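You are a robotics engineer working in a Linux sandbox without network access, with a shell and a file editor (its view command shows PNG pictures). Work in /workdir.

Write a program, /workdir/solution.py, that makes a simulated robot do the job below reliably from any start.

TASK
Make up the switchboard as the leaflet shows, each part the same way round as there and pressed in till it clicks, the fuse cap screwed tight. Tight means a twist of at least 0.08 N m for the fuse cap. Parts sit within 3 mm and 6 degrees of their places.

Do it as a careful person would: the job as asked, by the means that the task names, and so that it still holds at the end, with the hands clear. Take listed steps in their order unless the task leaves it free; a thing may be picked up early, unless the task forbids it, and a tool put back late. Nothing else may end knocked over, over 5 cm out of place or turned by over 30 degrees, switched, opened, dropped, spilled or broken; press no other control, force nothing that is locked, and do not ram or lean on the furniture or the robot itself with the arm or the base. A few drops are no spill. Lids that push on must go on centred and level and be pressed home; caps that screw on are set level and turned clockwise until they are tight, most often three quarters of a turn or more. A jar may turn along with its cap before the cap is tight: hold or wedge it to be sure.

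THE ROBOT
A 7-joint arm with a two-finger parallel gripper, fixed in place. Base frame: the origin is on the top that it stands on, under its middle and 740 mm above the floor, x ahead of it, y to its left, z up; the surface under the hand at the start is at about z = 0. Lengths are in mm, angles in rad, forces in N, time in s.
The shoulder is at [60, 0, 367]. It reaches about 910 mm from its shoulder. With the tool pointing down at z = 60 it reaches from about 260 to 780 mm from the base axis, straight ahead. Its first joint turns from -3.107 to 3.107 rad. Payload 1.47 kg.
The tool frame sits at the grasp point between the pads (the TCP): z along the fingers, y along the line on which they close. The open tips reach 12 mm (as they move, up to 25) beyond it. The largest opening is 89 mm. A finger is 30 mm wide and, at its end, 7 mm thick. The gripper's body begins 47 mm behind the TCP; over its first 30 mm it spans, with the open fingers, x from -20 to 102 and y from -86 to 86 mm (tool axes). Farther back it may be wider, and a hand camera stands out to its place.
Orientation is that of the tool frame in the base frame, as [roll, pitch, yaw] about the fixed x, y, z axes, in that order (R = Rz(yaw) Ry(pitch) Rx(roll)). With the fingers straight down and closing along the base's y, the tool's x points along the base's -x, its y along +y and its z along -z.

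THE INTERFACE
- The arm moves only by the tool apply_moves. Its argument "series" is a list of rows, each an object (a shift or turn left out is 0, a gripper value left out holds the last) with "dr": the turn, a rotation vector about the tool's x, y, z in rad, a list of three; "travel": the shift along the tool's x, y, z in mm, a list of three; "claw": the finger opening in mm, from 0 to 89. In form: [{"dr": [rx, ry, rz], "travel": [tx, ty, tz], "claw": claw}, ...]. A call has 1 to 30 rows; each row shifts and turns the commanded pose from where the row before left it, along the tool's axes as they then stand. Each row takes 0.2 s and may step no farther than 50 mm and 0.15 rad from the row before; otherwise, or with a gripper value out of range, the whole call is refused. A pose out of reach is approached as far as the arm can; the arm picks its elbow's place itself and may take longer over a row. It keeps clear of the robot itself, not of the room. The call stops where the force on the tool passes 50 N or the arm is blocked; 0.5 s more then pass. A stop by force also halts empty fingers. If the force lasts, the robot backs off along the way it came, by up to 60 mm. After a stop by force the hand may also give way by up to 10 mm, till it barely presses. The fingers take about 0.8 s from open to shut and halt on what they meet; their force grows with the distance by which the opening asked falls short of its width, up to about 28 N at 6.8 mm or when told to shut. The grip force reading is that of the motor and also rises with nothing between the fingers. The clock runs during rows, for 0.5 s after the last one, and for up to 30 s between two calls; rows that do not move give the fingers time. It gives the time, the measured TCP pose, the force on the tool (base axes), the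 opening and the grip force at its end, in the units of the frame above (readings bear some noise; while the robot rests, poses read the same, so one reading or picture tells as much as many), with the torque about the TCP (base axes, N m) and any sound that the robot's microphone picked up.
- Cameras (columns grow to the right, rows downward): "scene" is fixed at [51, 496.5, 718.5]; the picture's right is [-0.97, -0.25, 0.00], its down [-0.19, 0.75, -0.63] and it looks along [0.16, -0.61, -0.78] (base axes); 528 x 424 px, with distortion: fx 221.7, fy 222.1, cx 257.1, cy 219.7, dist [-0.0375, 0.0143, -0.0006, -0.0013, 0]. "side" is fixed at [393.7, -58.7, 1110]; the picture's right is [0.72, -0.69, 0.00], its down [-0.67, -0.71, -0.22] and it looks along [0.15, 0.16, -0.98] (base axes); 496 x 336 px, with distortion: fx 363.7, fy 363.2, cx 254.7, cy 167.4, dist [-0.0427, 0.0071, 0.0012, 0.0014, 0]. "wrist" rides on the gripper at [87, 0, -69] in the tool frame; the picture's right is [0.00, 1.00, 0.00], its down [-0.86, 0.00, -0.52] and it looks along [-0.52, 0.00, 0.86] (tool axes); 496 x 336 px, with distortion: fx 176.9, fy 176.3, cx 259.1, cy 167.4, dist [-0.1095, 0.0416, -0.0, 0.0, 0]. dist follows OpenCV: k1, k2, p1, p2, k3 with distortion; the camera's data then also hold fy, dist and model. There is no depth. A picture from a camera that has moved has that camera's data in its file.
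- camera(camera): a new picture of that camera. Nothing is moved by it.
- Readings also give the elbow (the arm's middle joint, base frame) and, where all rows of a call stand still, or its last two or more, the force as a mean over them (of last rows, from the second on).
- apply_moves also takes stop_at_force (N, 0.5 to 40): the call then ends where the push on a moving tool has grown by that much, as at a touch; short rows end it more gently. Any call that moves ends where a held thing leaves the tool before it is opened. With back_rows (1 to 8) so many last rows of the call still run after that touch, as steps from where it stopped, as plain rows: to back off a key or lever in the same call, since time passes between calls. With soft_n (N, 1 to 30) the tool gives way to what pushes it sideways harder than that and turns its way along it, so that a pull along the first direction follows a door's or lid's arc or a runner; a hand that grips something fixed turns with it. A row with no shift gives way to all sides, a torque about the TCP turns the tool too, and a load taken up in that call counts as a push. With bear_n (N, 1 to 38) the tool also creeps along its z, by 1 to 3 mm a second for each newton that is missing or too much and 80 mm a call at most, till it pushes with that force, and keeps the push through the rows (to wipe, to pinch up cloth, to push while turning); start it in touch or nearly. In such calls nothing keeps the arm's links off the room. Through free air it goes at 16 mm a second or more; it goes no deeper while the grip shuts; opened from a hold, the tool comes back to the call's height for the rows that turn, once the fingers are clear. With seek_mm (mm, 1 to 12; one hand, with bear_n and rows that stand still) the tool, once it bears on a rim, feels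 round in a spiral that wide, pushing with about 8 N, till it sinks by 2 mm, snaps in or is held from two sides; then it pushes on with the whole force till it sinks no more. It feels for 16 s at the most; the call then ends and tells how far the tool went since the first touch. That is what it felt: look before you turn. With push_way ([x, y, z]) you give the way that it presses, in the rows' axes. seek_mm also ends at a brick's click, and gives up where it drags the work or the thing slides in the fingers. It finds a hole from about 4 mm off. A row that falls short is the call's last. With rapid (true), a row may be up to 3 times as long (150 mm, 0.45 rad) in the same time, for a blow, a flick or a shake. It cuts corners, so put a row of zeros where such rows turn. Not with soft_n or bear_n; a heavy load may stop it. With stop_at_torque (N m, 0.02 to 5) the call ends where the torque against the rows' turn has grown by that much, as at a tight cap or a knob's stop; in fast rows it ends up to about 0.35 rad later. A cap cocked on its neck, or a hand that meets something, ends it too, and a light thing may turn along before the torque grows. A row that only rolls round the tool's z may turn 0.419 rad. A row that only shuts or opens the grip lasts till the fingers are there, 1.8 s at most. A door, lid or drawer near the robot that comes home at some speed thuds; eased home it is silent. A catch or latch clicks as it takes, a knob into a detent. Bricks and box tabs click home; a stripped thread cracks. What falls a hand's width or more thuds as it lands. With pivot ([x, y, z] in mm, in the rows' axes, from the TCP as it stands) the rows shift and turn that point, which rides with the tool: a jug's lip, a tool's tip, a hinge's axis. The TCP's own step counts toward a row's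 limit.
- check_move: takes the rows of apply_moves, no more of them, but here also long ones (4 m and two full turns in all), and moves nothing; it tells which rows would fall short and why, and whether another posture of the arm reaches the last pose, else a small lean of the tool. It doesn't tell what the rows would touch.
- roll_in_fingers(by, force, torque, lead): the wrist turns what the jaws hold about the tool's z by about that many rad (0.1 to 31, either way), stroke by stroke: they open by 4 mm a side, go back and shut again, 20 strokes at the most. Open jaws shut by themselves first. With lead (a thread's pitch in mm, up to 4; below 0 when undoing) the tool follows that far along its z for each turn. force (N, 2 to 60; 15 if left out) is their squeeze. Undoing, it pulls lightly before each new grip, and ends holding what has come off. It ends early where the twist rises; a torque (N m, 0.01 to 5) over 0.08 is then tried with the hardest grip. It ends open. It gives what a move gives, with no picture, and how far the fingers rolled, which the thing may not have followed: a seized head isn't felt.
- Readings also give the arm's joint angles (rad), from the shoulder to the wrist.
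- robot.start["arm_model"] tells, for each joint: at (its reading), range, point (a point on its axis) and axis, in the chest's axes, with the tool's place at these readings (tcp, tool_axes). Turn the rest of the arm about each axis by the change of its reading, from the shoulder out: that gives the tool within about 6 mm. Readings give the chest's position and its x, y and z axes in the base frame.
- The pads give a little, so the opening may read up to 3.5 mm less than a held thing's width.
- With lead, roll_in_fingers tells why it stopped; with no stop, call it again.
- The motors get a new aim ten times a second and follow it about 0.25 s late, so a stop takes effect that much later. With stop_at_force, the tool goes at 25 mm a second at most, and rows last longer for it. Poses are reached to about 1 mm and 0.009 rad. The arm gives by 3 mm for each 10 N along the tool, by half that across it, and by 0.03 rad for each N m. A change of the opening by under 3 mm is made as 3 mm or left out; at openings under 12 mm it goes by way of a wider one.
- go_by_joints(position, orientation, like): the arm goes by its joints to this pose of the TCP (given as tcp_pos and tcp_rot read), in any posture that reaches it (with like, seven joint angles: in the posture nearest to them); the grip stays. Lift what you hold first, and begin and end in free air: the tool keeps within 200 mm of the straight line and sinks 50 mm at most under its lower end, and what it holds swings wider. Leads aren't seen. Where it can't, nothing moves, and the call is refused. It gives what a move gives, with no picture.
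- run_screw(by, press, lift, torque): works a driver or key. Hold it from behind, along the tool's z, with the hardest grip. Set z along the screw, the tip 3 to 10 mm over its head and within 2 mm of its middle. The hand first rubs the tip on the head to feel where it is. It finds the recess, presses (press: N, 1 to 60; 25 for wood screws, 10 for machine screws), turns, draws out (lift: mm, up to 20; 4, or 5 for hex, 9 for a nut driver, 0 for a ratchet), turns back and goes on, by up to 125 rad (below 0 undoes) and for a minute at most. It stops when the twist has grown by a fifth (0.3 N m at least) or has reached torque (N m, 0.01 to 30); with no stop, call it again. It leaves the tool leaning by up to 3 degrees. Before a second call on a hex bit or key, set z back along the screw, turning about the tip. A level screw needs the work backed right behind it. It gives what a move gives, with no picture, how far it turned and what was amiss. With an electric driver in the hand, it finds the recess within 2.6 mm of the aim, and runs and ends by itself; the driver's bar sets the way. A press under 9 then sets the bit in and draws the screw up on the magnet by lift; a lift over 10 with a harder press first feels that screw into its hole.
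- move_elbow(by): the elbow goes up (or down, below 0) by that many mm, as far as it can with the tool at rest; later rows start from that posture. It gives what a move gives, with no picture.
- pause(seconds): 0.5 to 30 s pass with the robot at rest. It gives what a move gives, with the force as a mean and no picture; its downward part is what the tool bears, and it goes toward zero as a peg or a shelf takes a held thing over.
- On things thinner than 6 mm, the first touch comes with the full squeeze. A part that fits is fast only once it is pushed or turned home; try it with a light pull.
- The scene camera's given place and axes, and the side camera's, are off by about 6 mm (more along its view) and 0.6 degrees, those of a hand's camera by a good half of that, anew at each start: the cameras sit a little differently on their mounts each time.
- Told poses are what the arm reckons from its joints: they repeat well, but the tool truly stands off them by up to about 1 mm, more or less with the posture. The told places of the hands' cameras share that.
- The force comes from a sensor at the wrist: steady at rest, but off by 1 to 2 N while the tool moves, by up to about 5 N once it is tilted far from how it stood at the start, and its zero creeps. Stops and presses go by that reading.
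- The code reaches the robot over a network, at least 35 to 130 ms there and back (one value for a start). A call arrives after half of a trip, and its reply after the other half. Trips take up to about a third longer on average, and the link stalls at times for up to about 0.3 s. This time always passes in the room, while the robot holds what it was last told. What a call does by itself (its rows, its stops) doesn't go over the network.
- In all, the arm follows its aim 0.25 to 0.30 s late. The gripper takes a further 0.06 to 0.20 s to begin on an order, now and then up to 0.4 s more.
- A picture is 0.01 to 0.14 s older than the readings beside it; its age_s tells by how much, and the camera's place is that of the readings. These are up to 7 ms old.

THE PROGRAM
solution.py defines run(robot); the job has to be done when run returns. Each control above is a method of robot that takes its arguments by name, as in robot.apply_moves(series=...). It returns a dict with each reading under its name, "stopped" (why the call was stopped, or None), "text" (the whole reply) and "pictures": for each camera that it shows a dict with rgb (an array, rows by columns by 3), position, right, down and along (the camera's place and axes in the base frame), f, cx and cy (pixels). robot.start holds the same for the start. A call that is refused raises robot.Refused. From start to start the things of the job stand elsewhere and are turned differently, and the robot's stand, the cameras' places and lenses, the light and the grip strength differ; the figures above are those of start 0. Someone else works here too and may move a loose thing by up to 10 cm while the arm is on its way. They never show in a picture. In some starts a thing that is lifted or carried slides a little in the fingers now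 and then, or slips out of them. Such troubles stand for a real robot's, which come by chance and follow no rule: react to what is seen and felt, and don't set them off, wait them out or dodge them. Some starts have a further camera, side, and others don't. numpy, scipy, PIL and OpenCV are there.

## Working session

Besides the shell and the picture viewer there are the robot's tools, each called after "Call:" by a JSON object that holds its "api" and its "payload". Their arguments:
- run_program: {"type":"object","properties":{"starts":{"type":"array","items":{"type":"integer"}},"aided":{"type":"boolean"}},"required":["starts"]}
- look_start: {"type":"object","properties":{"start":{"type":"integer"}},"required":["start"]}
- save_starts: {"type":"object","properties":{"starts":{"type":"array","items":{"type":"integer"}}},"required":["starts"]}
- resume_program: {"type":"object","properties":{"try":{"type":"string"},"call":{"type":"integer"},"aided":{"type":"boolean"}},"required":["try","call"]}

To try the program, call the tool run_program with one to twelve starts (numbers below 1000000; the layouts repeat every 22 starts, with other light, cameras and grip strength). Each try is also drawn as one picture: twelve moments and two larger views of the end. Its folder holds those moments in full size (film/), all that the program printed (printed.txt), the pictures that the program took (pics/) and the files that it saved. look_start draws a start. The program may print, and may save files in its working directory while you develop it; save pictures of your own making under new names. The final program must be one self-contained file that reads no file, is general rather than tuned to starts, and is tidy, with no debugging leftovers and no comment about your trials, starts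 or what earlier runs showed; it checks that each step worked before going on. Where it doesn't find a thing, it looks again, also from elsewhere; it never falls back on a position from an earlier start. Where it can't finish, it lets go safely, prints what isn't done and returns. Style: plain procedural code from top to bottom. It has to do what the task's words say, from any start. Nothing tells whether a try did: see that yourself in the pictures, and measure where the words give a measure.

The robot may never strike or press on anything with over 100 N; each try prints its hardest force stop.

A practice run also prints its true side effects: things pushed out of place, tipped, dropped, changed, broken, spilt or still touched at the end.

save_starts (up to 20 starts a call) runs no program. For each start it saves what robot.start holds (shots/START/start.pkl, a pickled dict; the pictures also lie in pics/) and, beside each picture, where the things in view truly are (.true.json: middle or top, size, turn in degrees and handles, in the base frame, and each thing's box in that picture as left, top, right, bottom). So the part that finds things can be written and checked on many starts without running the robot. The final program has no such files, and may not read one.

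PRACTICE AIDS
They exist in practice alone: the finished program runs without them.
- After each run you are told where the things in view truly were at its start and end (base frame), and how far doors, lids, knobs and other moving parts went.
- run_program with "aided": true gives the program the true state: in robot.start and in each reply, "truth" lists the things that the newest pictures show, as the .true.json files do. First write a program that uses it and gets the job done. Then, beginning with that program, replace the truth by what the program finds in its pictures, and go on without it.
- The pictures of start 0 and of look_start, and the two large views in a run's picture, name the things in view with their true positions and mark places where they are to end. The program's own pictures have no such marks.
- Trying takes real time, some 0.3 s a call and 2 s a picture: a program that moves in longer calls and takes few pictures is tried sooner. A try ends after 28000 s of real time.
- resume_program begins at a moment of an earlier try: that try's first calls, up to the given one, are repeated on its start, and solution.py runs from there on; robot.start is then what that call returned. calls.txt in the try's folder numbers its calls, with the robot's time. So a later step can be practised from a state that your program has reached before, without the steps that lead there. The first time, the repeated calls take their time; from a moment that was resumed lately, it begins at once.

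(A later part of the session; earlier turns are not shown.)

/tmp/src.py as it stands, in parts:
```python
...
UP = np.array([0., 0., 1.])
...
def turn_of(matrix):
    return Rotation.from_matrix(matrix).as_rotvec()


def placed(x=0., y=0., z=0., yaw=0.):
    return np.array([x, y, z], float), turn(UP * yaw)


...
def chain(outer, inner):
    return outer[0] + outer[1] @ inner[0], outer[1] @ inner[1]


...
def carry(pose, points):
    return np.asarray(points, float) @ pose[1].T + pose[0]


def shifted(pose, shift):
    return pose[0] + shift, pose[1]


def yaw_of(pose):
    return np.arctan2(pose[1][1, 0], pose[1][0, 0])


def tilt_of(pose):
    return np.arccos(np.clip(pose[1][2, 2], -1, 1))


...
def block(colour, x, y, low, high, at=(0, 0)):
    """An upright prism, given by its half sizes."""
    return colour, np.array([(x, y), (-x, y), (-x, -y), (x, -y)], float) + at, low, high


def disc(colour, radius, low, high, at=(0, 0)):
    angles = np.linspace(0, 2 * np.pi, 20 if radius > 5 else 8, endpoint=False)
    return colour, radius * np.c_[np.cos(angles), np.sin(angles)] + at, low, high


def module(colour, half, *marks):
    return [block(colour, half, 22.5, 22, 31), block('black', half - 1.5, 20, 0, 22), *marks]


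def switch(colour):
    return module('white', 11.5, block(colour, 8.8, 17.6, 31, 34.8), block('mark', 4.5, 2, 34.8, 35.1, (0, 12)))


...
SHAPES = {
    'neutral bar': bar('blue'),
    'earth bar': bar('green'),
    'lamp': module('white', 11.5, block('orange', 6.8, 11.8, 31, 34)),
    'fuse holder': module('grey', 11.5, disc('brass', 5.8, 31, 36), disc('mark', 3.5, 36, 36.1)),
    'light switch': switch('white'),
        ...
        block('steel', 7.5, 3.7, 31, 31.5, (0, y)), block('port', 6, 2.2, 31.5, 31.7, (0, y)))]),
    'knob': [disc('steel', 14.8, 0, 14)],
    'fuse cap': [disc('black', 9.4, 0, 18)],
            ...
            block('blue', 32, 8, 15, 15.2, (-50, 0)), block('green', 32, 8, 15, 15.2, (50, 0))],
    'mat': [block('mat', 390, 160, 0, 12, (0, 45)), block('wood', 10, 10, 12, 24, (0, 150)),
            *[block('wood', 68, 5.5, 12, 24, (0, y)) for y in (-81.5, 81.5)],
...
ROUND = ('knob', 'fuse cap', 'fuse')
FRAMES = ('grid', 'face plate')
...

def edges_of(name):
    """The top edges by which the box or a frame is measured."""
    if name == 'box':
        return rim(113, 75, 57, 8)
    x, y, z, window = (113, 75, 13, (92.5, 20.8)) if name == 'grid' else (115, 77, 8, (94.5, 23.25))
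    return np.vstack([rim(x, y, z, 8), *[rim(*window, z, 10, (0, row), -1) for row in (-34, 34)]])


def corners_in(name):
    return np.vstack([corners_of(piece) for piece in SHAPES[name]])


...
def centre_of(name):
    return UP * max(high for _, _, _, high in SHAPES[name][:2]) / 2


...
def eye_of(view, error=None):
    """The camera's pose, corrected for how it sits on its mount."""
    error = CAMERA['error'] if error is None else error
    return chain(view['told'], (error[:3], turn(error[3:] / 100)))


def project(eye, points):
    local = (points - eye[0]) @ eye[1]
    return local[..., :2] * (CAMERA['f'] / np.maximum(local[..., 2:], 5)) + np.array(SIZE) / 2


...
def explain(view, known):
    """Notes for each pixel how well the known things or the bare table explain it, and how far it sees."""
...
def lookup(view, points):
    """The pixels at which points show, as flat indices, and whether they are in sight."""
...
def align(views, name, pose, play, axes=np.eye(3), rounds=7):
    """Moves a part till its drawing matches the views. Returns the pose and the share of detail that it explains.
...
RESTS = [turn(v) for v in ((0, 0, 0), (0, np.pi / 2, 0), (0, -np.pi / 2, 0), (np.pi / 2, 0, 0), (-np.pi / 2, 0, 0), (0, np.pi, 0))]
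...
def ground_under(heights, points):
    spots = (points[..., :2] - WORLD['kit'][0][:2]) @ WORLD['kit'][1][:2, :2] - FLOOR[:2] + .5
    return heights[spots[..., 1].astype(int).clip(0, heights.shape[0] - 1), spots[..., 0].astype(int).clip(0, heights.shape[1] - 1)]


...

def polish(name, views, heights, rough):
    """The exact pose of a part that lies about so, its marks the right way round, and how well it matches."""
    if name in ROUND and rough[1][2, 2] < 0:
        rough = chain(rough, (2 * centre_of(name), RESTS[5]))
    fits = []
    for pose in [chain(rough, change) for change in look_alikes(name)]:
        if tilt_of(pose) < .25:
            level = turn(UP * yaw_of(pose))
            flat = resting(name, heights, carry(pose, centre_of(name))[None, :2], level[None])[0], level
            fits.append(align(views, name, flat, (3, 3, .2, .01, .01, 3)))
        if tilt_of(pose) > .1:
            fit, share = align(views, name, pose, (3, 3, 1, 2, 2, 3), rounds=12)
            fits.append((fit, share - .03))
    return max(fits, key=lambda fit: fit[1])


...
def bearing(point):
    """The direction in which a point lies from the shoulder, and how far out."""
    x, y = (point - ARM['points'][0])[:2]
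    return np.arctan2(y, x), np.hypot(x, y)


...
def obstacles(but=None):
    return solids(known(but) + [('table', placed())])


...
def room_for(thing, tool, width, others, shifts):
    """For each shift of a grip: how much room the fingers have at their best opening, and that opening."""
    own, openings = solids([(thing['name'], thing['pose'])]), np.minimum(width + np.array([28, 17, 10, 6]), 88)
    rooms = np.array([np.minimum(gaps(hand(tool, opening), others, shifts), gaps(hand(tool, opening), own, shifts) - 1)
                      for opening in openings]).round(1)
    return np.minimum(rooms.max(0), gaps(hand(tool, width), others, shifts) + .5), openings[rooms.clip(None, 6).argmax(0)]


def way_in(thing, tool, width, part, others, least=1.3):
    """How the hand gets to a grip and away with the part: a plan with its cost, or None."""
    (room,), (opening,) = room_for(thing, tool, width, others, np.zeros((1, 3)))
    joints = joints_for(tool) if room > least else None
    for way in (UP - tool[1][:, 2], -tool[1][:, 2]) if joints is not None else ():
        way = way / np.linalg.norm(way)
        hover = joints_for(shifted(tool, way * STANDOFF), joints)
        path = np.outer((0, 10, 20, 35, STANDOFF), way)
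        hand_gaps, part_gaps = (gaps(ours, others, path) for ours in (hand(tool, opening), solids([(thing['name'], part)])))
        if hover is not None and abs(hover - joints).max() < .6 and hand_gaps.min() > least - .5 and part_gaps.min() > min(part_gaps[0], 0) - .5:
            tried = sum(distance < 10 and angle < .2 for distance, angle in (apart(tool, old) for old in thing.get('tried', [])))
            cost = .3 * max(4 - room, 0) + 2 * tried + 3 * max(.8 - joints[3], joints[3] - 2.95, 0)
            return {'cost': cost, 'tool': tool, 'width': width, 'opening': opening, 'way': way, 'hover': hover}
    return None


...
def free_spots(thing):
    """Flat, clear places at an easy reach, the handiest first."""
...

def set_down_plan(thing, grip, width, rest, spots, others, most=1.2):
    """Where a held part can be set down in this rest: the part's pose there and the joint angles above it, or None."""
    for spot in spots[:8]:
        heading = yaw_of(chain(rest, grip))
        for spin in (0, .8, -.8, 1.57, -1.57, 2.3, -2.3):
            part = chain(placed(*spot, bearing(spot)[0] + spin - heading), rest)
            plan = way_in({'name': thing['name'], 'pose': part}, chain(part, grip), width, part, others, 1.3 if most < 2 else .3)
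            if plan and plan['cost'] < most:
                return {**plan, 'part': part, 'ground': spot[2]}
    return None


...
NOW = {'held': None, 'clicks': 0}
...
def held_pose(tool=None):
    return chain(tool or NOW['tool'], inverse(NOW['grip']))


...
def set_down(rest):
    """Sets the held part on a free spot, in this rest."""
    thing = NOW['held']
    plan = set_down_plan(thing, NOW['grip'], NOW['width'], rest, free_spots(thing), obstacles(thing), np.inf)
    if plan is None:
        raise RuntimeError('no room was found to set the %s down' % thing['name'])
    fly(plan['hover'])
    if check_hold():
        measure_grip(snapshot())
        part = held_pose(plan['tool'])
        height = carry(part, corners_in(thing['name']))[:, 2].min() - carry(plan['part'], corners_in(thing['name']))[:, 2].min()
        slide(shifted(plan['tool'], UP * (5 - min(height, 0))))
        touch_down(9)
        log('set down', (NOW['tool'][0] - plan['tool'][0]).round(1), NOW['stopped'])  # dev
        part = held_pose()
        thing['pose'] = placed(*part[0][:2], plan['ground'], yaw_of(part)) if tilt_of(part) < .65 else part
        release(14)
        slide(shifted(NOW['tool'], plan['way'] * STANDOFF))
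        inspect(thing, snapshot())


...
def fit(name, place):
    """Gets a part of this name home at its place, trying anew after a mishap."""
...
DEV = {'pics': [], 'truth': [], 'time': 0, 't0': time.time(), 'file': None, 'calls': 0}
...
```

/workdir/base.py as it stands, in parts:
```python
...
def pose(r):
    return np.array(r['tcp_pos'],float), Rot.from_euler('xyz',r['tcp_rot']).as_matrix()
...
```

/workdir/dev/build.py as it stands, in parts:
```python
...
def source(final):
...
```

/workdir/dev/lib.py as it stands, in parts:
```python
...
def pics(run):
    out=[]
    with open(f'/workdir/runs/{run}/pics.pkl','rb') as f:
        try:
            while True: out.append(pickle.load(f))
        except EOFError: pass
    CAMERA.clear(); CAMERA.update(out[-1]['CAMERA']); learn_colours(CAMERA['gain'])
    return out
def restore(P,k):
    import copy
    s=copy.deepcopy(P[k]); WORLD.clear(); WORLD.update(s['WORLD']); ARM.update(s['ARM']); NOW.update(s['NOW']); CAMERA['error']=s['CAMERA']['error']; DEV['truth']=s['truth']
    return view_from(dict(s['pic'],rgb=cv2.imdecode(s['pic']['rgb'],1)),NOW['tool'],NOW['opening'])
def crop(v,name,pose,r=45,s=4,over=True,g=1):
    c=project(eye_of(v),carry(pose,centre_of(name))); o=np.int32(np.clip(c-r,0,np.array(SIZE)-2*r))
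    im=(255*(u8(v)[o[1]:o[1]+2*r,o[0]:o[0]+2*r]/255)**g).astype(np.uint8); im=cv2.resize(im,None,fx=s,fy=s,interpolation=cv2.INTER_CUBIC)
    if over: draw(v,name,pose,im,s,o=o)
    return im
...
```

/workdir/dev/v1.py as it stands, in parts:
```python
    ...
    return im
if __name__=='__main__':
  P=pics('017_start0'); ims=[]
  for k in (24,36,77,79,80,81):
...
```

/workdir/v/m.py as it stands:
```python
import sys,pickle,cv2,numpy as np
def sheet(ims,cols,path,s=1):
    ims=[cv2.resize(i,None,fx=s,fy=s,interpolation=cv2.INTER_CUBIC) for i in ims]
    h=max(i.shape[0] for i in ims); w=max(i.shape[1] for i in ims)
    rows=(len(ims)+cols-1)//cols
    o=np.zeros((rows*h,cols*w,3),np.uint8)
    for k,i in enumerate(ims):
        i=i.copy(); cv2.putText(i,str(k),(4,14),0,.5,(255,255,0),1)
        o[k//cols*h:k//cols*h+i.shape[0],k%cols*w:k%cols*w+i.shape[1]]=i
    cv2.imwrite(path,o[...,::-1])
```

View /workdir/v/b.png

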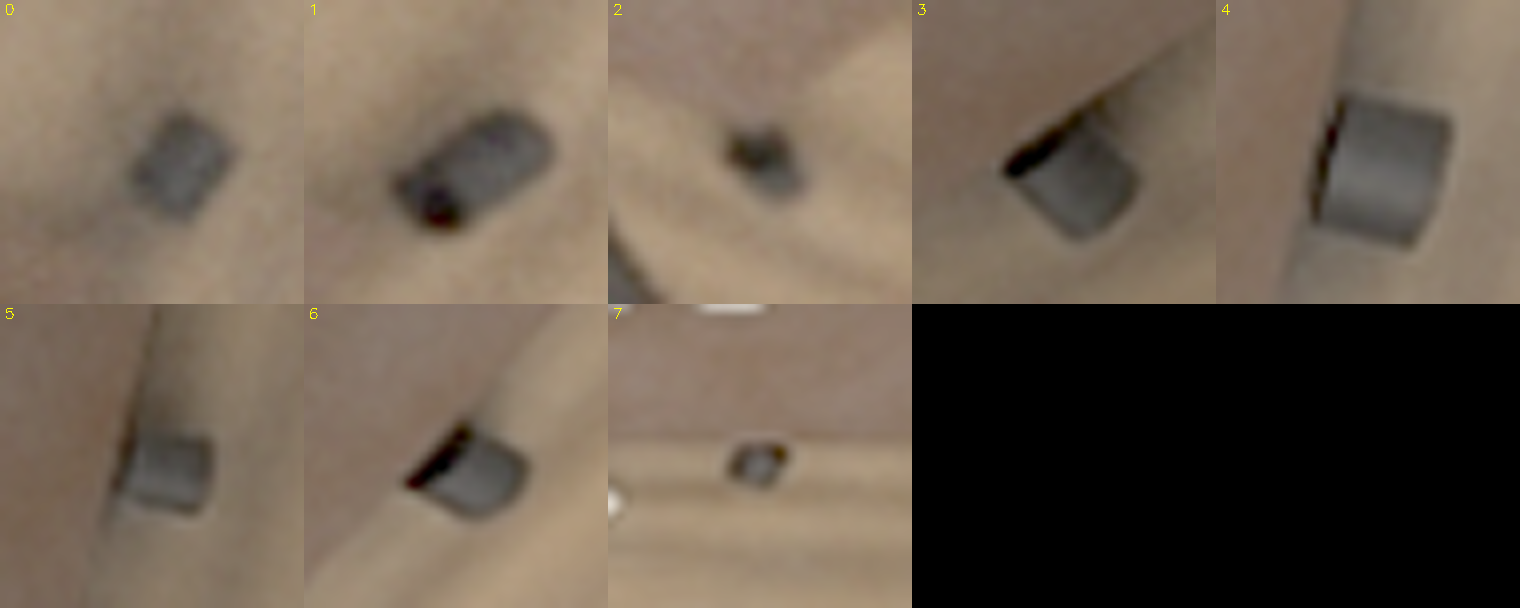

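```bash
cd /workdir; cp -r dev /tmp/dev_bak4; python3 - <<'E'
import re
def sub(f,a,b,n=1):
    p=f'/workdir/dev/{f}.py'; s=open(p).read(); assert s.count(a)>=1,(f,a); open(p,'w').write(s.replace(a,b) if n==0 else s.replace(a,b,n))
sub('p1_models',"block('black', half - 1.5, 20, 0, 22)","block('black', half - 1.8, 20.3, 0, 22)")
sub('p1_models',"""    return module('white', 11.5, block(colour, 8.8, 17.6, 31, 34.8), block('mark', 4.5, 2, 34.8, 35.1, (0, 12)))""",
"""    rocker = [block(colour, 8.8, 5.87, 31, 34.6 + .8 * step, (0, 11.74 * step)) for step in (-1, 0, 1)]
    return module('white', 11.5, *rocker, block('mark', 4.5, 2, 35.4, 35.6, (0, 12)))""")
sub('p1_models',"'knob': [disc('steel', 14.8, 0, 14)],","'knob': [disc('steel', 14.8, 0, 14.4), disc('steel', 13.5, 14.4, 15)],")
sub('p1_models',"block('wood', 10, 10, 12, 24, (0, 150)),","""block('wood', 9.5, 9.5, 12, 26, (0, 150)),
            *[block('wood', 2.5, 50, 12, 24, (x, 127)) for x in (-358, -152, 152, 358)],
            *[block('wood', 5, 7, 12, 26, (x, 127)) for x in (-330, -180, 180, 330)],""")
sub('p1_models',"\n\n\n\ndef edges_of","\n\n\ndef edges_of")
sub('p4_find','''def polish(name, views, heights, rough):''','''def shade_at(views, pose, points, side):
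    """The mean brightness at points on a part's top (side 1) or bottom (-1); 0 where no view faces them."""
    points, shades = carry(pose, points), []
    for view in views:
        sight = eye_of(view)[0] - points[0]
        if side * sight @ pose[1][:, 2] > .4 * np.linalg.norm(sight) and lookup(view, points)[1].all():
            spots = np.float32(project(eye_of(view), points))[None]
            shades.append(cv2.remap(view['rgb'], spots, None, cv2.INTER_LINEAR).mean())
    return np.mean(shades) if shades else 0.


def marks_shown(name, pose, views):
    """How much darker a part's marks show than the face beside them, from 0 to 1."""
    marks = np.array([(*outline.mean(0), high) for colour, outline, _, high in SHAPES[name] if colour == 'mark'])
    if not len(marks):
        return 0.
    dark, pale = (shade_at(views, pose, marks * (part, part, 1), 1) for part in (1, .5))
    return 1 - dark / pale if dark and pale else 0.


def turned_over(name, pose):
    return chain(pose, (2 * centre_of(name), RESTS[5]))


def polish(name, views, heights, rough):''')
sub('p4_find','''    if name in ROUND and rough[1][2, 2] < 0:
        rough = chain(rough, (2 * centre_of(name), RESTS[5]))
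    fits = []
''','''    if name in ROUND and rough[1][2, 2] < 0:
        rough = turned_over(name, rough)
    fits, even = [], np.ptp(ground_under(heights, carry(rough, corners_in(name) * (1.2, 1.2, 1)))) < 1
''')
sub('p4_find','''            fits.append((fit, share - .03))
    return max(fits, key=lambda fit: fit[1])''','''            fits.append((fit, share - (.1 if even and tilt_of(fit) < .6 else .03)))
    return max(fits, key=lambda fit: fit[1] + .3 * marks_shown(name, fit[0], views))''')
sub('p6_grips',"np.array([28, 17, 10, 6])","np.array([6, 10, 17, 28])")
sub('p6_grips',"distance < 10 and angle < .2 for","distance < 10 and angle < .7 for")
sub('p6_grips','''def set_down_plan(thing, grip, width, rest, spots, others, most=1.2):
    """Where a held part can be set down in this rest: the part's pose there and the joint angles above it, or None."""
    for spot in spots[:8]:
        heading = yaw_of(chain(rest, grip))
        for spin in (0, .8, -.8, 1.57, -1.57, 2.3, -2.3):
            part = chain(placed(*spot, bearing(spot)[0] + spin - heading), rest)
            plan = way_in({'name': thing['name'], 'pose': part}, chain(part, grip), width, part, others, 1.3 if most < 2 else .3)
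            if plan and plan['cost'] < most:
                return {**plan, 'part': part, 'ground': spot[2]}
    return None''','''def set_down_plan(thing, grip, width, rest, spots, others, least=1.3):
    """Where a held part can be set down in this rest, with the hand turned much as it took it: a plan, or None."""
    taken = chain(thing['pose'], grip)
    heading = yaw_of(taken) - bearing(taken[0])[0] - yaw_of(chain(rest, grip))
    for spin, spot in itertools.product((0, .6, -.6, 1.2, -1.2, 1.9, -1.9, 2.6, -2.6), spots[:6]):
        part = chain(placed(*spot, bearing(spot)[0] + heading + spin), rest)
        plan = way_in({'name': thing['name'], 'pose': part}, chain(part, grip), width, part, others, least)
        if plan and plan['cost'] < 1.2 / least ** 2 and plan['hover'][5] > -.6:
            return {**plan, 'part': part, 'ground': spot[2]}
    return None''')
sub('p6_grips',"1.2 / least ** 2","2 / least ** 2")
sub('p9_job',"free_spots(thing), obstacles(thing), np.inf)","free_spots(thing), obstacles(thing), .3)")
sub('build',"if __name__=='__main__':\n    s=source('final' in sys.argv);","if __name__=='__main__':\n    s=source('final' in sys.argv)+(open('/workdir/dev/extra.py').read() if 'extra' in sys.argv else '');")
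E
cat > dev/v2.py <<'E'
exec(open('/workdir/dev/lib.py').read())
DEV['file']=open('/dev/null','w')
for run in sys.argv[1:]:
    P=pics(run); E=[]
    for k,s in enumerate(P):
        h=s['NOW']['held']
        if not h or h['name'] in FRAMES: continue
        v=restore(P,k); n=h['name']; a=held_pose(); R=NOW['tool'][1]; explain(v,[])
        _,s0=align([v],n,a,(.5,.5,.4,.1,.1,.2),R)
        b,s1=align([v],n,a,(2,.5,1,.2,1,.3),R)
        out='%d %s %.2f %.2f %s %s |'%(k,n[:8],s0,s1,(R.T@(carry(b,centre_of(n))-carry(a,centre_of(n)))).round(1),np.degrees(R.T@turn_of(b[1]@a[1].T)).round(1))
        for slip in (0,4,8):
            b,s1=align([v],n,shifted(a,-UP*slip),(4,.5,4,.2,4,.3),R,12)
            out+=' %.2f %s %.0f'%(s1,(R.T@(carry(b,centre_of(n))-carry(a,centre_of(n))))[::2].round(1),np.degrees(R.T@turn_of(b[1]@a[1].T))[1])
        print(out)
E
export OMP_NUM_THREADS=1 OPENBLAS_NUM_THREADS=1; python3 dev/v2.py 017_start0 017_start14
```

```text
13 neutral  0.67 0.69 [ 0.5  0.1 -1.3] [0.1 0.3 0.3] | 0.70 [ 0.9 -1.8] 0 0.47 [1.7 4.5] 11 0.45 [4.8 3.7] 3
17 earth ba 0.67 0.70 [ 1.2  0.2 -1.5] [ 0.1  0.8 -0.1] | 0.71 [ 1.1 -1.5] 1 0.53 [1.  4.7] 10 0.47 [5.9 3. ] 4
25 lamp 0.60 0.59 [-0.2  0.4 -0.2] [0.1 0.9 0.1] | 0.59 [-0.2 -0.2] 1 0.59 [-0.2 -0.2] 1 0.17 [0.5 1. ] -12
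28 fuse hol 0.50 0.49 [-0.7  0.5 -0.2] [-0.3 -1.1  0.4] | 0.50 [-0.3  0.2] 1 0.52 [-0.  0.] 0 0.04 [-0.8  8.5] -3
31 light sw 0.63 0.61 [-1.3 -0.4  0.9] [-0.4 -0.2 -0.3] | 0.60 [-1.5  0.9] -1 0.61 [-1.7  1. ] -1 0.04 [-0.5  1.7] -13
34 light sw 0.61 0.60 [-0.7 -0.2  0.7] [-0.5  0.3 -0.2] | 0.60 [-0.6  0.7] 0 0.59 [-0.5  0.7] 1 0.04 [0.  1.7] -14
37 light sw 0.61 0.60 [-1.4  0.3  1. ] [-0.3 -0.   0.2] | 0.61 [-1.7  1.1] -0 0.54 [-1.5  1. ] -0 0.05 [-0.4  1.6] -14
40 bell pus 0.56 0.59 [-1.5  0.1  0.2] [-0.1 -2.4 -0.1] | 0.58 [-1.9  0.4] -3 -0.08 [2.8 6.5] 19 0.09 [2.7 7. ] 1
43 bell pus 0.37 0.46 [ 2.5  0.5 -0.5] [-0.2  8.   0.1] | 0.54 [ 4.1 -0.4] 13 0.32 [-2.8 -1. ] -16 0.07 [0.7 0.7] -14
46 fan regu 0.52 0.53 [-0.2 -0.3 -0.9] [ 0.7 -0.1  0.3] | 0.53 [-0.2 -0.9] -0 0.43 [-0.6 -0.4] -1 0.12 [3.6 0.6] -4
49 socket 0.62 0.61 [ 0.4  1.  -0.9] [-0.4 -0.3  0.2] | 0.62 [ 0.8 -0.9] 0 0.63 [ 0.8 -0.9] 0 0.21 [1.  1.4] -8
52 socket 0.59 0.58 [-0.8  0.2 -0.4] [-0.1 -1.5  0.1] | 0.58 [-0.8 -0.5] -2 0.39 [-1.3  0.4] -2 0.17 [4.3 1. ] -1
55 charger 0.74 0.74 [-0.9  0.9 -0.4] [0.3 0.7 0.7] | 0.74 [-0.9 -0.4] 1 0.24 [-0.9  0.4] -5 -0.04 [ 3.  -0.6] -8
58 power sw 0.56 0.56 [-1.1 -0.1  0.9] [-0.1  0.9  0.2] | 0.57 [-1.2  1.1] 1 0.56 [-1.2  1.1] 1 0.15 [3.2 2.4] -3
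62 power sw 0.33 0.28 [-1.6  0.8  2.4] [ 0.4  2.4 -0.1] | 0.27 [-1.3  3.6] 6 0.28 [-3.   3.2] 1 0.28 [-3.2  3.4] 1
65 power sw 0.50 0.51 [-1.6 -0.2  0.9] [-0.2  1.2  0.4] | 0.52 [-1.6  0.9] 1 0.16 [-0.7  1.5] -12 0.15 [-0.8  2.1] -12
73 fuse 0.29 0.30 [ 0.3 -0.3 -0.1] [-0.   0.7 -0.1] | 0.27 [ 0.9 -1. ] -0 0.26 [2.6 4.6] 8 0.35 [1.3 6.8] -12
76 knob 0.57 0.57 [ 0.  -0.4  0.2] [ 0.1 -1.8  0.1] | 0.57 [-0.1  0.3] -2 0.55 [-0.4  0.8] -2 -0.31 [-0.1  5.4] -16
91 knob 0.54 0.53 [ 0.1  1.4 -1.2] [0.4 0.5 0.5] | 0.53 [ 0.5 -1.6] 1 0.43 [ 0.5 -1.3] -1 -0.16 [-2.1  3.3] -23
13 neutral  0.76 0.76 [-0.7 -0.1 -0.3] [-0.3 -0.2 -0.2] | 0.76 [-0.5 -0.5] -0 0.41 [1.4 6.3] 5 0.53 [0.1 8.7] -3
17 earth ba 0.72 0.73 [-1.1 -0.3  0.3] [-0.2 -0.4 -0.4] | 0.73 [-0.9  0.1] -0 0.50 [-0.9  7.8] 8 0.52 [-0.7  9.4] -4
25 lamp 0.56 0.55 [-0.2  0.6  0.1] [0.3 1.5 0.9] | 0.55 [-0.2  0.1] 2 0.56 [-0.3  0.2] 2 0.16 [0.3 1.3] -14
28 fuse hol 0.61 0.60 [-1.7 -0.2  0.8] [ 0.3 -1.6  0.4] | 0.59 [-1.8  1. ] -1 0.08 [-1.9  0.5] -11 0.01 [-2.5  8.5] -7
31 light sw 0.66 0.67 [-1.   0.7  1.1] [ 0.4 -0.5  0.1] | 0.66 [-1.   1.1] -1 0.67 [-1.   1.1] -1 0.00 [-1.3  3.7] -13
34 light sw 0.53 0.55 [-2.2 -0.7  1.5] [ 0.3 -0.6 -0.4] | 0.54 [-2.5  1.8] -0 0.35 [-3.6  2.6] -3 0.01 [-2.2  3.1] -15
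37 light sw 0.58 0.59 [-1.2  0.5  1.7] [ 0.4 -0.1  0. ] | 0.60 [-1.4  2. ] -0 0.58 [-1.6  2. ] -1 -0.03 [-1.2  3. ] -15
40 bell pus 0.55 0.57 [-2.6  0.5  2.3] [-0.3 -0.5  0.5] | 0.58 [-2.9  2.6] -0 0.57 [-3.  3.] -0 0.02 [-1.7  4.5] -11
43 fan regu 0.55 0.55 [ 1.1 -0.4 -1. ] [1.1 0.2 0.1] | 0.55 [ 1.1 -1.1] 0 -0.19 [ 3.7 -0.3] 2 0.11 [ 8.8 -0.8] -0
46 fan regu 0.52 0.52 [ 0.   0.3 -0. ] [0.6 0.7 0.4] | 0.52 [ 0.1 -0. ] 1 0.52 [-0.  0.] 1 0.04 [3.9 1.3] -2
49 socket 0.63 0.63 [ 0.5 -0.5 -0.8] [-0.1  0.6  1. ] | 0.63 [ 0.6 -0.9] 1 0.63 [ 0.5 -0.8] 1 0.18 [3.  0.5] -5
52 socket 0.62 0.62 [-0.7 -0.3 -0.5] [ 0.3 -1.3 -0.1] | 0.62 [-0.7 -0.5] -1 0.60 [-1.   0.1] -1 0.13 [5.2 0.5] -0
55 charger 0.73 0.73 [-0.5 -0.1  0.3] [ 0.   0.6 -0.1] | 0.73 [-0.5  0.3] 1 0.35 [-0.   0.4] -3 -0.01 [ 6.2 -1. ] 2
58 power sw 0.65 0.66 [-0.4 -0.6  1.4] [0.2 0.8 0.4] | 0.65 [-0.5  1.6] 1 0.66 [-0.6  1.7] 1 0.07 [6.4 2.1] 2
64 power sw 0.62 0.65 [-1.3  0.6 -0.4] [-0.2 -3.4 -0.7] | 0.65 [-1.3 -0.5] -4 0.21 [3.4 1.2] -2 0.33 [10.1  1.7] 1
68 power sw 0.66 0.66 [-1.4  0.3  1.5] [ 0.1  0.8 -0.1] | 0.67 [-1.5  1.7] 1 0.67 [-1.6  1.8] 1 0.04 [4.  3.5] 0
76 fuse 0.63 0.67 [-0.5 -0.1  0. ] [-0.2  0.9  0.1] | 0.67 [-1.2  0.9] 2 0.45 [2.1 3.3] -2 0.60 [0.9 7.8] -13
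79 knob 0.36 0.35 [ 0.6  0.  -1.2] [-0.6  0.5 -0.1] | 0.32 [ 1.4 -2.2] 1 -0.35 [-1.6  2.5] -5 -0.78 [2.6 1.4] -12
82 knob 0.49 0.50 [-1.  -0.4  0.7] [-0.6 -2.2 -0.5] | 0.48 [-1.   0.6] -3 0.42 [-2.3  2.6] -2 -0.43 [1.9 2.4] -8
85 fuse cap 0.73 0.75 [-1.8  0.2  1.2] [ 0.1  1.6 -0.1] | 0.76 [-2.4  1.9] 2 -0.15 [10.3 -8.9] -0 -0.08 [8.7 1. ] 11
```

```bash
cd /workdir; cat > dev/v3.py <<'E'
exec(open('/workdir/dev/lib.py').read())
ims=[]
P=pics('017_start0')
for k in (43,40,37,62):
    v=restore(P,k); n=NOW['held']['name']; ims.append(crop(v,n,held_pose(),48,5,True,.7)); print([t for t in DEV['truth'] if np.linalg.norm(t['centre']-held_pose()[0])<25],carry(held_pose(),UP*18))
P=pics('017_start14')
for k in (40,34):
    v=restore(P,k); n=NOW['held']['name']; ims.append(crop(v,n,held_pose(),48,5,True,.7)); print([t for t in DEV['truth'] if np.linalg.norm(t['centre']-held_pose()[0])<25],carry(held_pose(),UP*18))
sheet(ims,3,'v/b.png')
E
python3 dev/v3.py
```

```text
[{'name': 'bell push', 'centre': [524.0, 247.0, 108.0], 'size': [23.0, 45.0, 36.0], 'yaw': 0.0, 'tilt': 0, 'foot_top_z': [90.0, 126.0]}] [525.82465088 246.53900187 108.10298289]
[{'name': 'bell push', 'centre': [534.0, 49.0, 68.0], 'size': [23.0, 45.0, 36.0], 'yaw': -174.0, 'tilt': 0, 'foot_top_z': [50.0, 86.0]}] [533.52344304  48.52549379  67.94199607]
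[{'name': 'light switch', 'centre': [503.0, 247.0, 108.0], 'size': [23.0, 45.0, 36.0], 'yaw': 0.0, 'tilt': 0, 'foot_top_z': [90.0, 126.0]}] [502.78924916 247.0422927  107.93283292]
[{'name': 'power switch', 'centre': [508.0, 47.0, 62.0], 'size': [23.0, 45.0, 36.0], 'yaw': -84.0, 'tilt': 0, 'foot_top_z': [44.0, 80.0]}] [507.0554631   46.15573644  62.40387099]
[{'name': 'bell push', 'centre': [546.0, -125.0, 107.0], 'size': [23.0, 45.0, 36.0], 'yaw': -45.0, 'tilt': 2, 'foot_top_z': [88.0, 125.0]}] [ 547.03601414 -126.03891805  107.94992009]
[{'name': 'light switch', 'centre': [514.0, -91.0, 109.0], 'size': [23.0, 45.0, 36.0], 'yaw': -45.0, 'tilt': 0, 'foot_top_z': [90.0, 127.0]}] [513.71670845 -92.492241   108.60213097]
```

View /workdir/v/b.png

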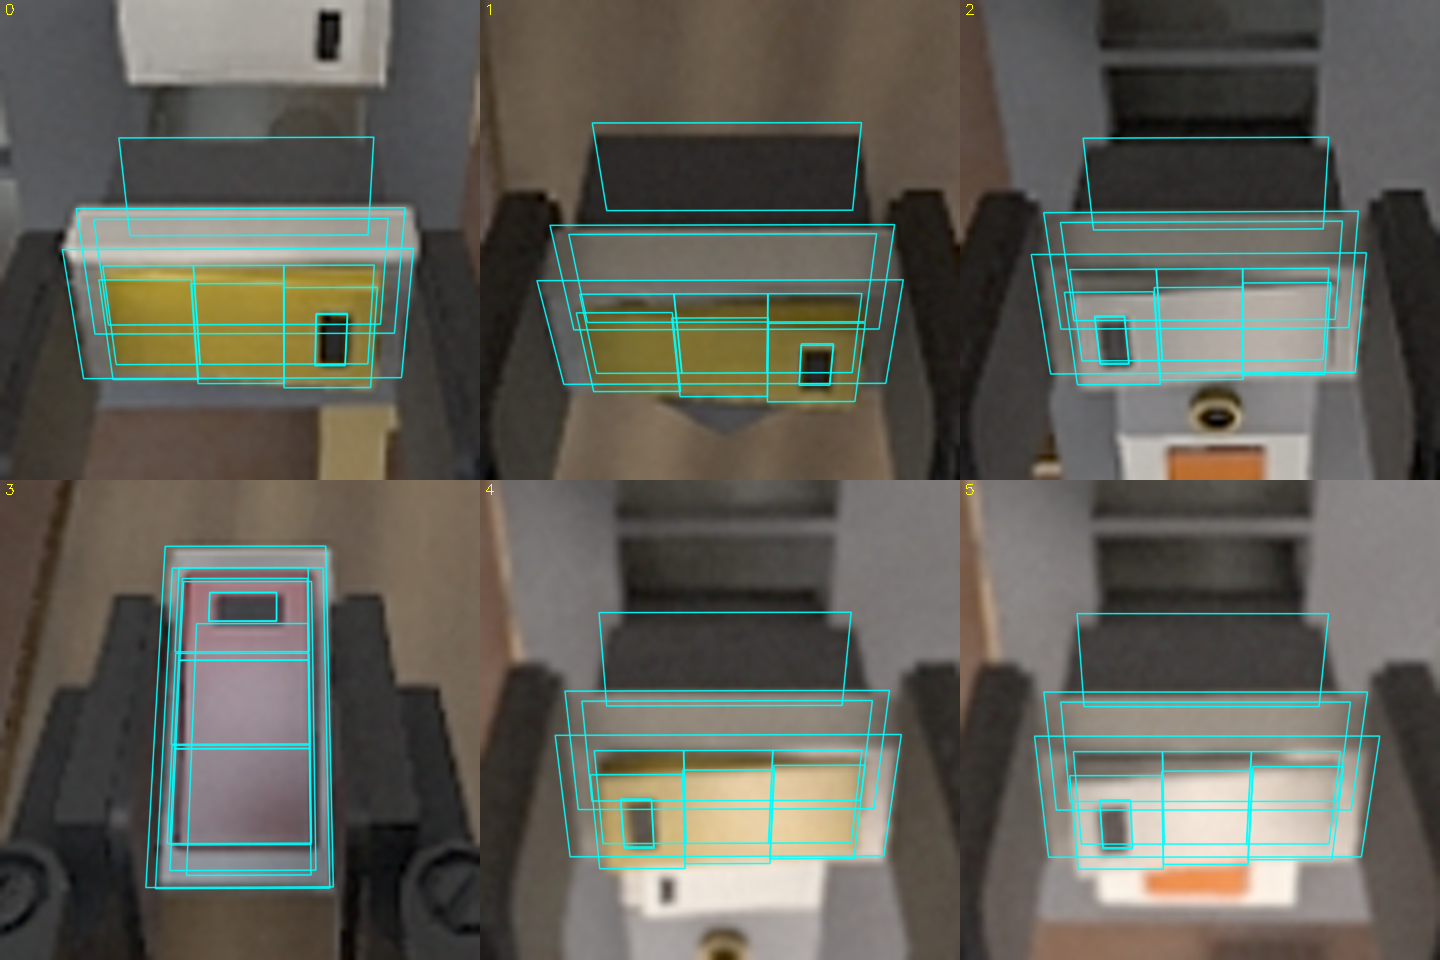

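```bash
cd /workdir; cat > /tmp/sub.py <<'E'
def sub(f,a,b,n=1):
    p=f'/workdir/dev/{f}.py'; s=open(p).read(); assert s.count(a)>=1,(f,a); open(p,'w').write(s.replace(a,b) if n==0 else s.replace(a,b,n))
def between(f,a,b,new):
    p=f'/workdir/dev/{f}.py'; s=open(p).read(); i=s.index(a); j=s.index(b,i+1) if b else len(s); open(p,'w').write(s[:i]+new+s[j:])
E
python3 - <<'E'
exec(open('/tmp/sub.py').read())
sub('p1_models',"return [block(colour, half, 22.5, 22, 31), block('black', half - 1.8, 20.3, 0, 22), *marks]","return [block(colour, half - .2, 22.3, 22, 30), block('black', half - 1.8, 20.3, 0, 22), block(colour, half - 1, 21.5, 30, 31), *marks]")
E
export OMP_NUM_THREADS=1 OPENBLAS_NUM_THREADS=1; (python3 dev/v2.py 017_start0 >/tmp/a.txt & python3 dev/v2.py 017_start14 > /tmp/b.txt; wait); cat /tmp/a.txt /tmp/b.txt | grep -v -e neutral -e earth -e knob -e 'fuse [0c]'
```

```text
25 lamp 0.47 0.53 [ 0.5  0.4 -2.1] [ 0.2 -1.6  0.2] | 0.54 [ 0.7 -2.3] -2 0.56 [ 0.8 -2.1] -1 0.30 [ 2.3 -2.2] -14
28 fuse hol 0.53 0.60 [ 1.   0.5 -1.9] [ 0.3 -2.7  0.5] | 0.60 [ 1.  -2.7] -4 0.61 [ 1.1 -2.4] -3 -0.04 [0.7 2.2] -15
31 light sw 0.61 0.61 [-0.6 -0.4  0.1] [-0.1 -0.3  0. ] | 0.61 [-0.4  0.1] -0 0.59 [-1.   0.3] -1 0.04 [-0.7  1.9] -12
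34 light sw 0.60 0.60 [ 0.4 -0.2 -0.2] [-0.1  0.9 -0. ] | 0.59 [ 0.4 -0.2] 1 0.60 [ 0.1 -0.1] 0 0.04 [0.1 1.2] -12
37 light sw 0.59 0.60 [-0.7  0.3  0.4] [-0.   0.2  0.3] | 0.59 [-0.9  0.5] 0 0.52 [-1.   0.5] -1 0.07 [-0.2  0.9] -13
40 bell pus 0.53 0.59 [-1.   0.1 -0.4] [ 0.1 -2.8 -0.2] | 0.56 [-1.2 -0.4] -3 -0.17 [2.7 6.5] 14 0.18 [3.6 6.4] 3
43 bell pus 0.48 0.58 [ 2.1  0.5 -1.1] [-0.1  3.9 -0.1] | 0.59 [ 2.5 -1.2] 5 0.36 [-2.  -2.4] -17 0.10 [3.1 0.2] -7
46 fan regu 0.59 0.58 [ 1.3 -0.1 -2.6] [ 0.4 -0.5  0.1] | 0.58 [ 1.4 -2.7] -0 0.57 [ 1.4 -2.7] -1 -0.12 [1.5 2.1] -8
49 socket 0.67 0.65 [ 1.3  1.1 -2.4] [-0.4 -1.  -0.2] | 0.66 [ 2.  -2.6] -0 0.65 [ 1.9 -2.6] -0 0.16 [-2.1  3.7] -11
52 socket 0.65 0.64 [ 0.5  0.3 -2.2] [ 0.  -1.9 -0.1] | 0.65 [ 0.5 -2.3] -2 0.64 [ 0.6 -2.3] -2 0.25 [ 6.6 -2.3] -1
55 charger 0.79 0.79 [-0.6  1.1 -1.1] [-0.  -0.6  0.5] | 0.79 [-0.5 -1.2] -1 0.35 [-0.4 -0.9] -4 0.02 [ 4.1 -1.2] -2
58 power sw 0.57 0.58 [-0.2 -0.  -0.2] [0.2 0.6 0.3] | 0.58 [-0.2 -0.2] 1 0.24 [-0.   1.4] -11 0.14 [3.3 2.6] -0
62 power sw 0.36 0.26 [-3.   0.6  3.3] [ 0.2  1.4 -0.3] | 0.33 [-6.1  4.8] -3 0.36 [-6.2  4.7] -4 0.24 [-6.4  4.6] -5
65 power sw 0.50 0.51 [-0.3 -0.1 -0.4] [-0.1  1.6  0.8] | 0.52 [-0.3 -0.4] 2 0.16 [-0.6  1. ] -12 0.08 [1.5 1.9] -5
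25 lamp 0.56 0.57 [ 0.4  0.6 -1.5] [ 0.1 -0.8  0.3] | 0.56 [ 0.6 -1.7] -1 0.56 [ 0.7 -1.6] -0 0.15 [ 2.7 -1.5] -16
28 fuse hol 0.58 0.65 [-0.1 -0.2 -1.6] [ 0.1 -4.3  0.5] | 0.66 [-0.1 -1.6] -4 0.66 [ 0.  -1.8] -5 -0.06 [-1.1  4.3] -15
31 light sw 0.66 0.64 [0.1 0.8 0.2] [ 0.6 -0.4  0.2] | 0.66 [0.2 0.1] -0 0.65 [0.1 0.2] -0 0.01 [-1.3  4.6] -11
34 light sw 0.54 0.54 [-1.3 -0.7  0.5] [ 0.6 -0.7 -0.4] | 0.54 [-1.4  0.6] -1 -0.19 [-6.4  2.7] -17 -0.01 [-2.5  3.2] -14
37 light sw 0.58 0.59 [-0.4  0.5  1.1] [0.5 0.  0. ] | 0.58 [-0.5  1.1] -0 0.58 [-0.7  1.1] -1 -0.06 [-2.1  4.1] -14
40 bell pus 0.55 0.56 [-1.1  0.5  1. ] [ 0.1 -0.2  0.8] | 0.56 [-1.3  1.1] -0 -0.01 [-6.6  4.1] -11 0.01 [-1.6  5.6] -8
43 fan regu 0.51 0.50 [ 2.4 -0.2 -2.6] [ 0.5 -0.2  0.1] | 0.49 [ 2.5 -2.7] -0 0.26 [ 3.9 -2.4] 3 -0.14 [6.5 1.5] -3
46 fan regu 0.55 0.54 [ 1.4  0.4 -1.7] [0.3 0.3 0.3] | 0.54 [ 1.5 -1.8] 0 0.54 [ 1.5 -1.8] 0 -0.02 [ 3.4 -0. ] -7
49 socket 0.67 0.66 [ 1.9 -0.6 -2.6] [-0.2  0.2  0.7] | 0.65 [ 2.  -2.7] 0 0.66 [ 1.9 -2.6] 0 0.16 [ 5.9 -2.6] -6
52 socket 0.63 0.63 [ 0.4 -0.4 -1.8] [ 0.2 -1.6 -0.3] | 0.63 [ 0.4 -1.9] -2 0.63 [ 0.4 -1.9] -2 0.17 [ 7.1 -2.5] -2
55 charger 0.79 0.79 [-0.1 -0.1 -0.5] [-0.2 -0.7 -0.2] | 0.79 [-0.1 -0.5] -1 0.21 [ 0.8 -0.5] -1 -0.03 [ 4.9 -0.9] -2
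58 power sw 0.64 0.65 [ 0.4 -0.5  0.7] [0.2 1.  0.4] | 0.64 [0.5 0.7] 1 0.64 [0.4 0.8] 1 0.10 [7.3 0.5] 2
64 power sw 0.58 0.64 [-0.6  0.4 -1.3] [ 0.1 -3.5 -0.4] | 0.63 [-0.6 -1.4] -4 0.13 [3.9 0.3] -3 0.38 [8.5 3.4] 3
68 power sw 0.65 0.66 [-0.5  0.3  0.7] [ 0.2  1.3 -0.2] | 0.66 [-0.6  0.8] 1 0.65 [-0.7  0.9] 1 0.02 [2.9 3.5] -1
```

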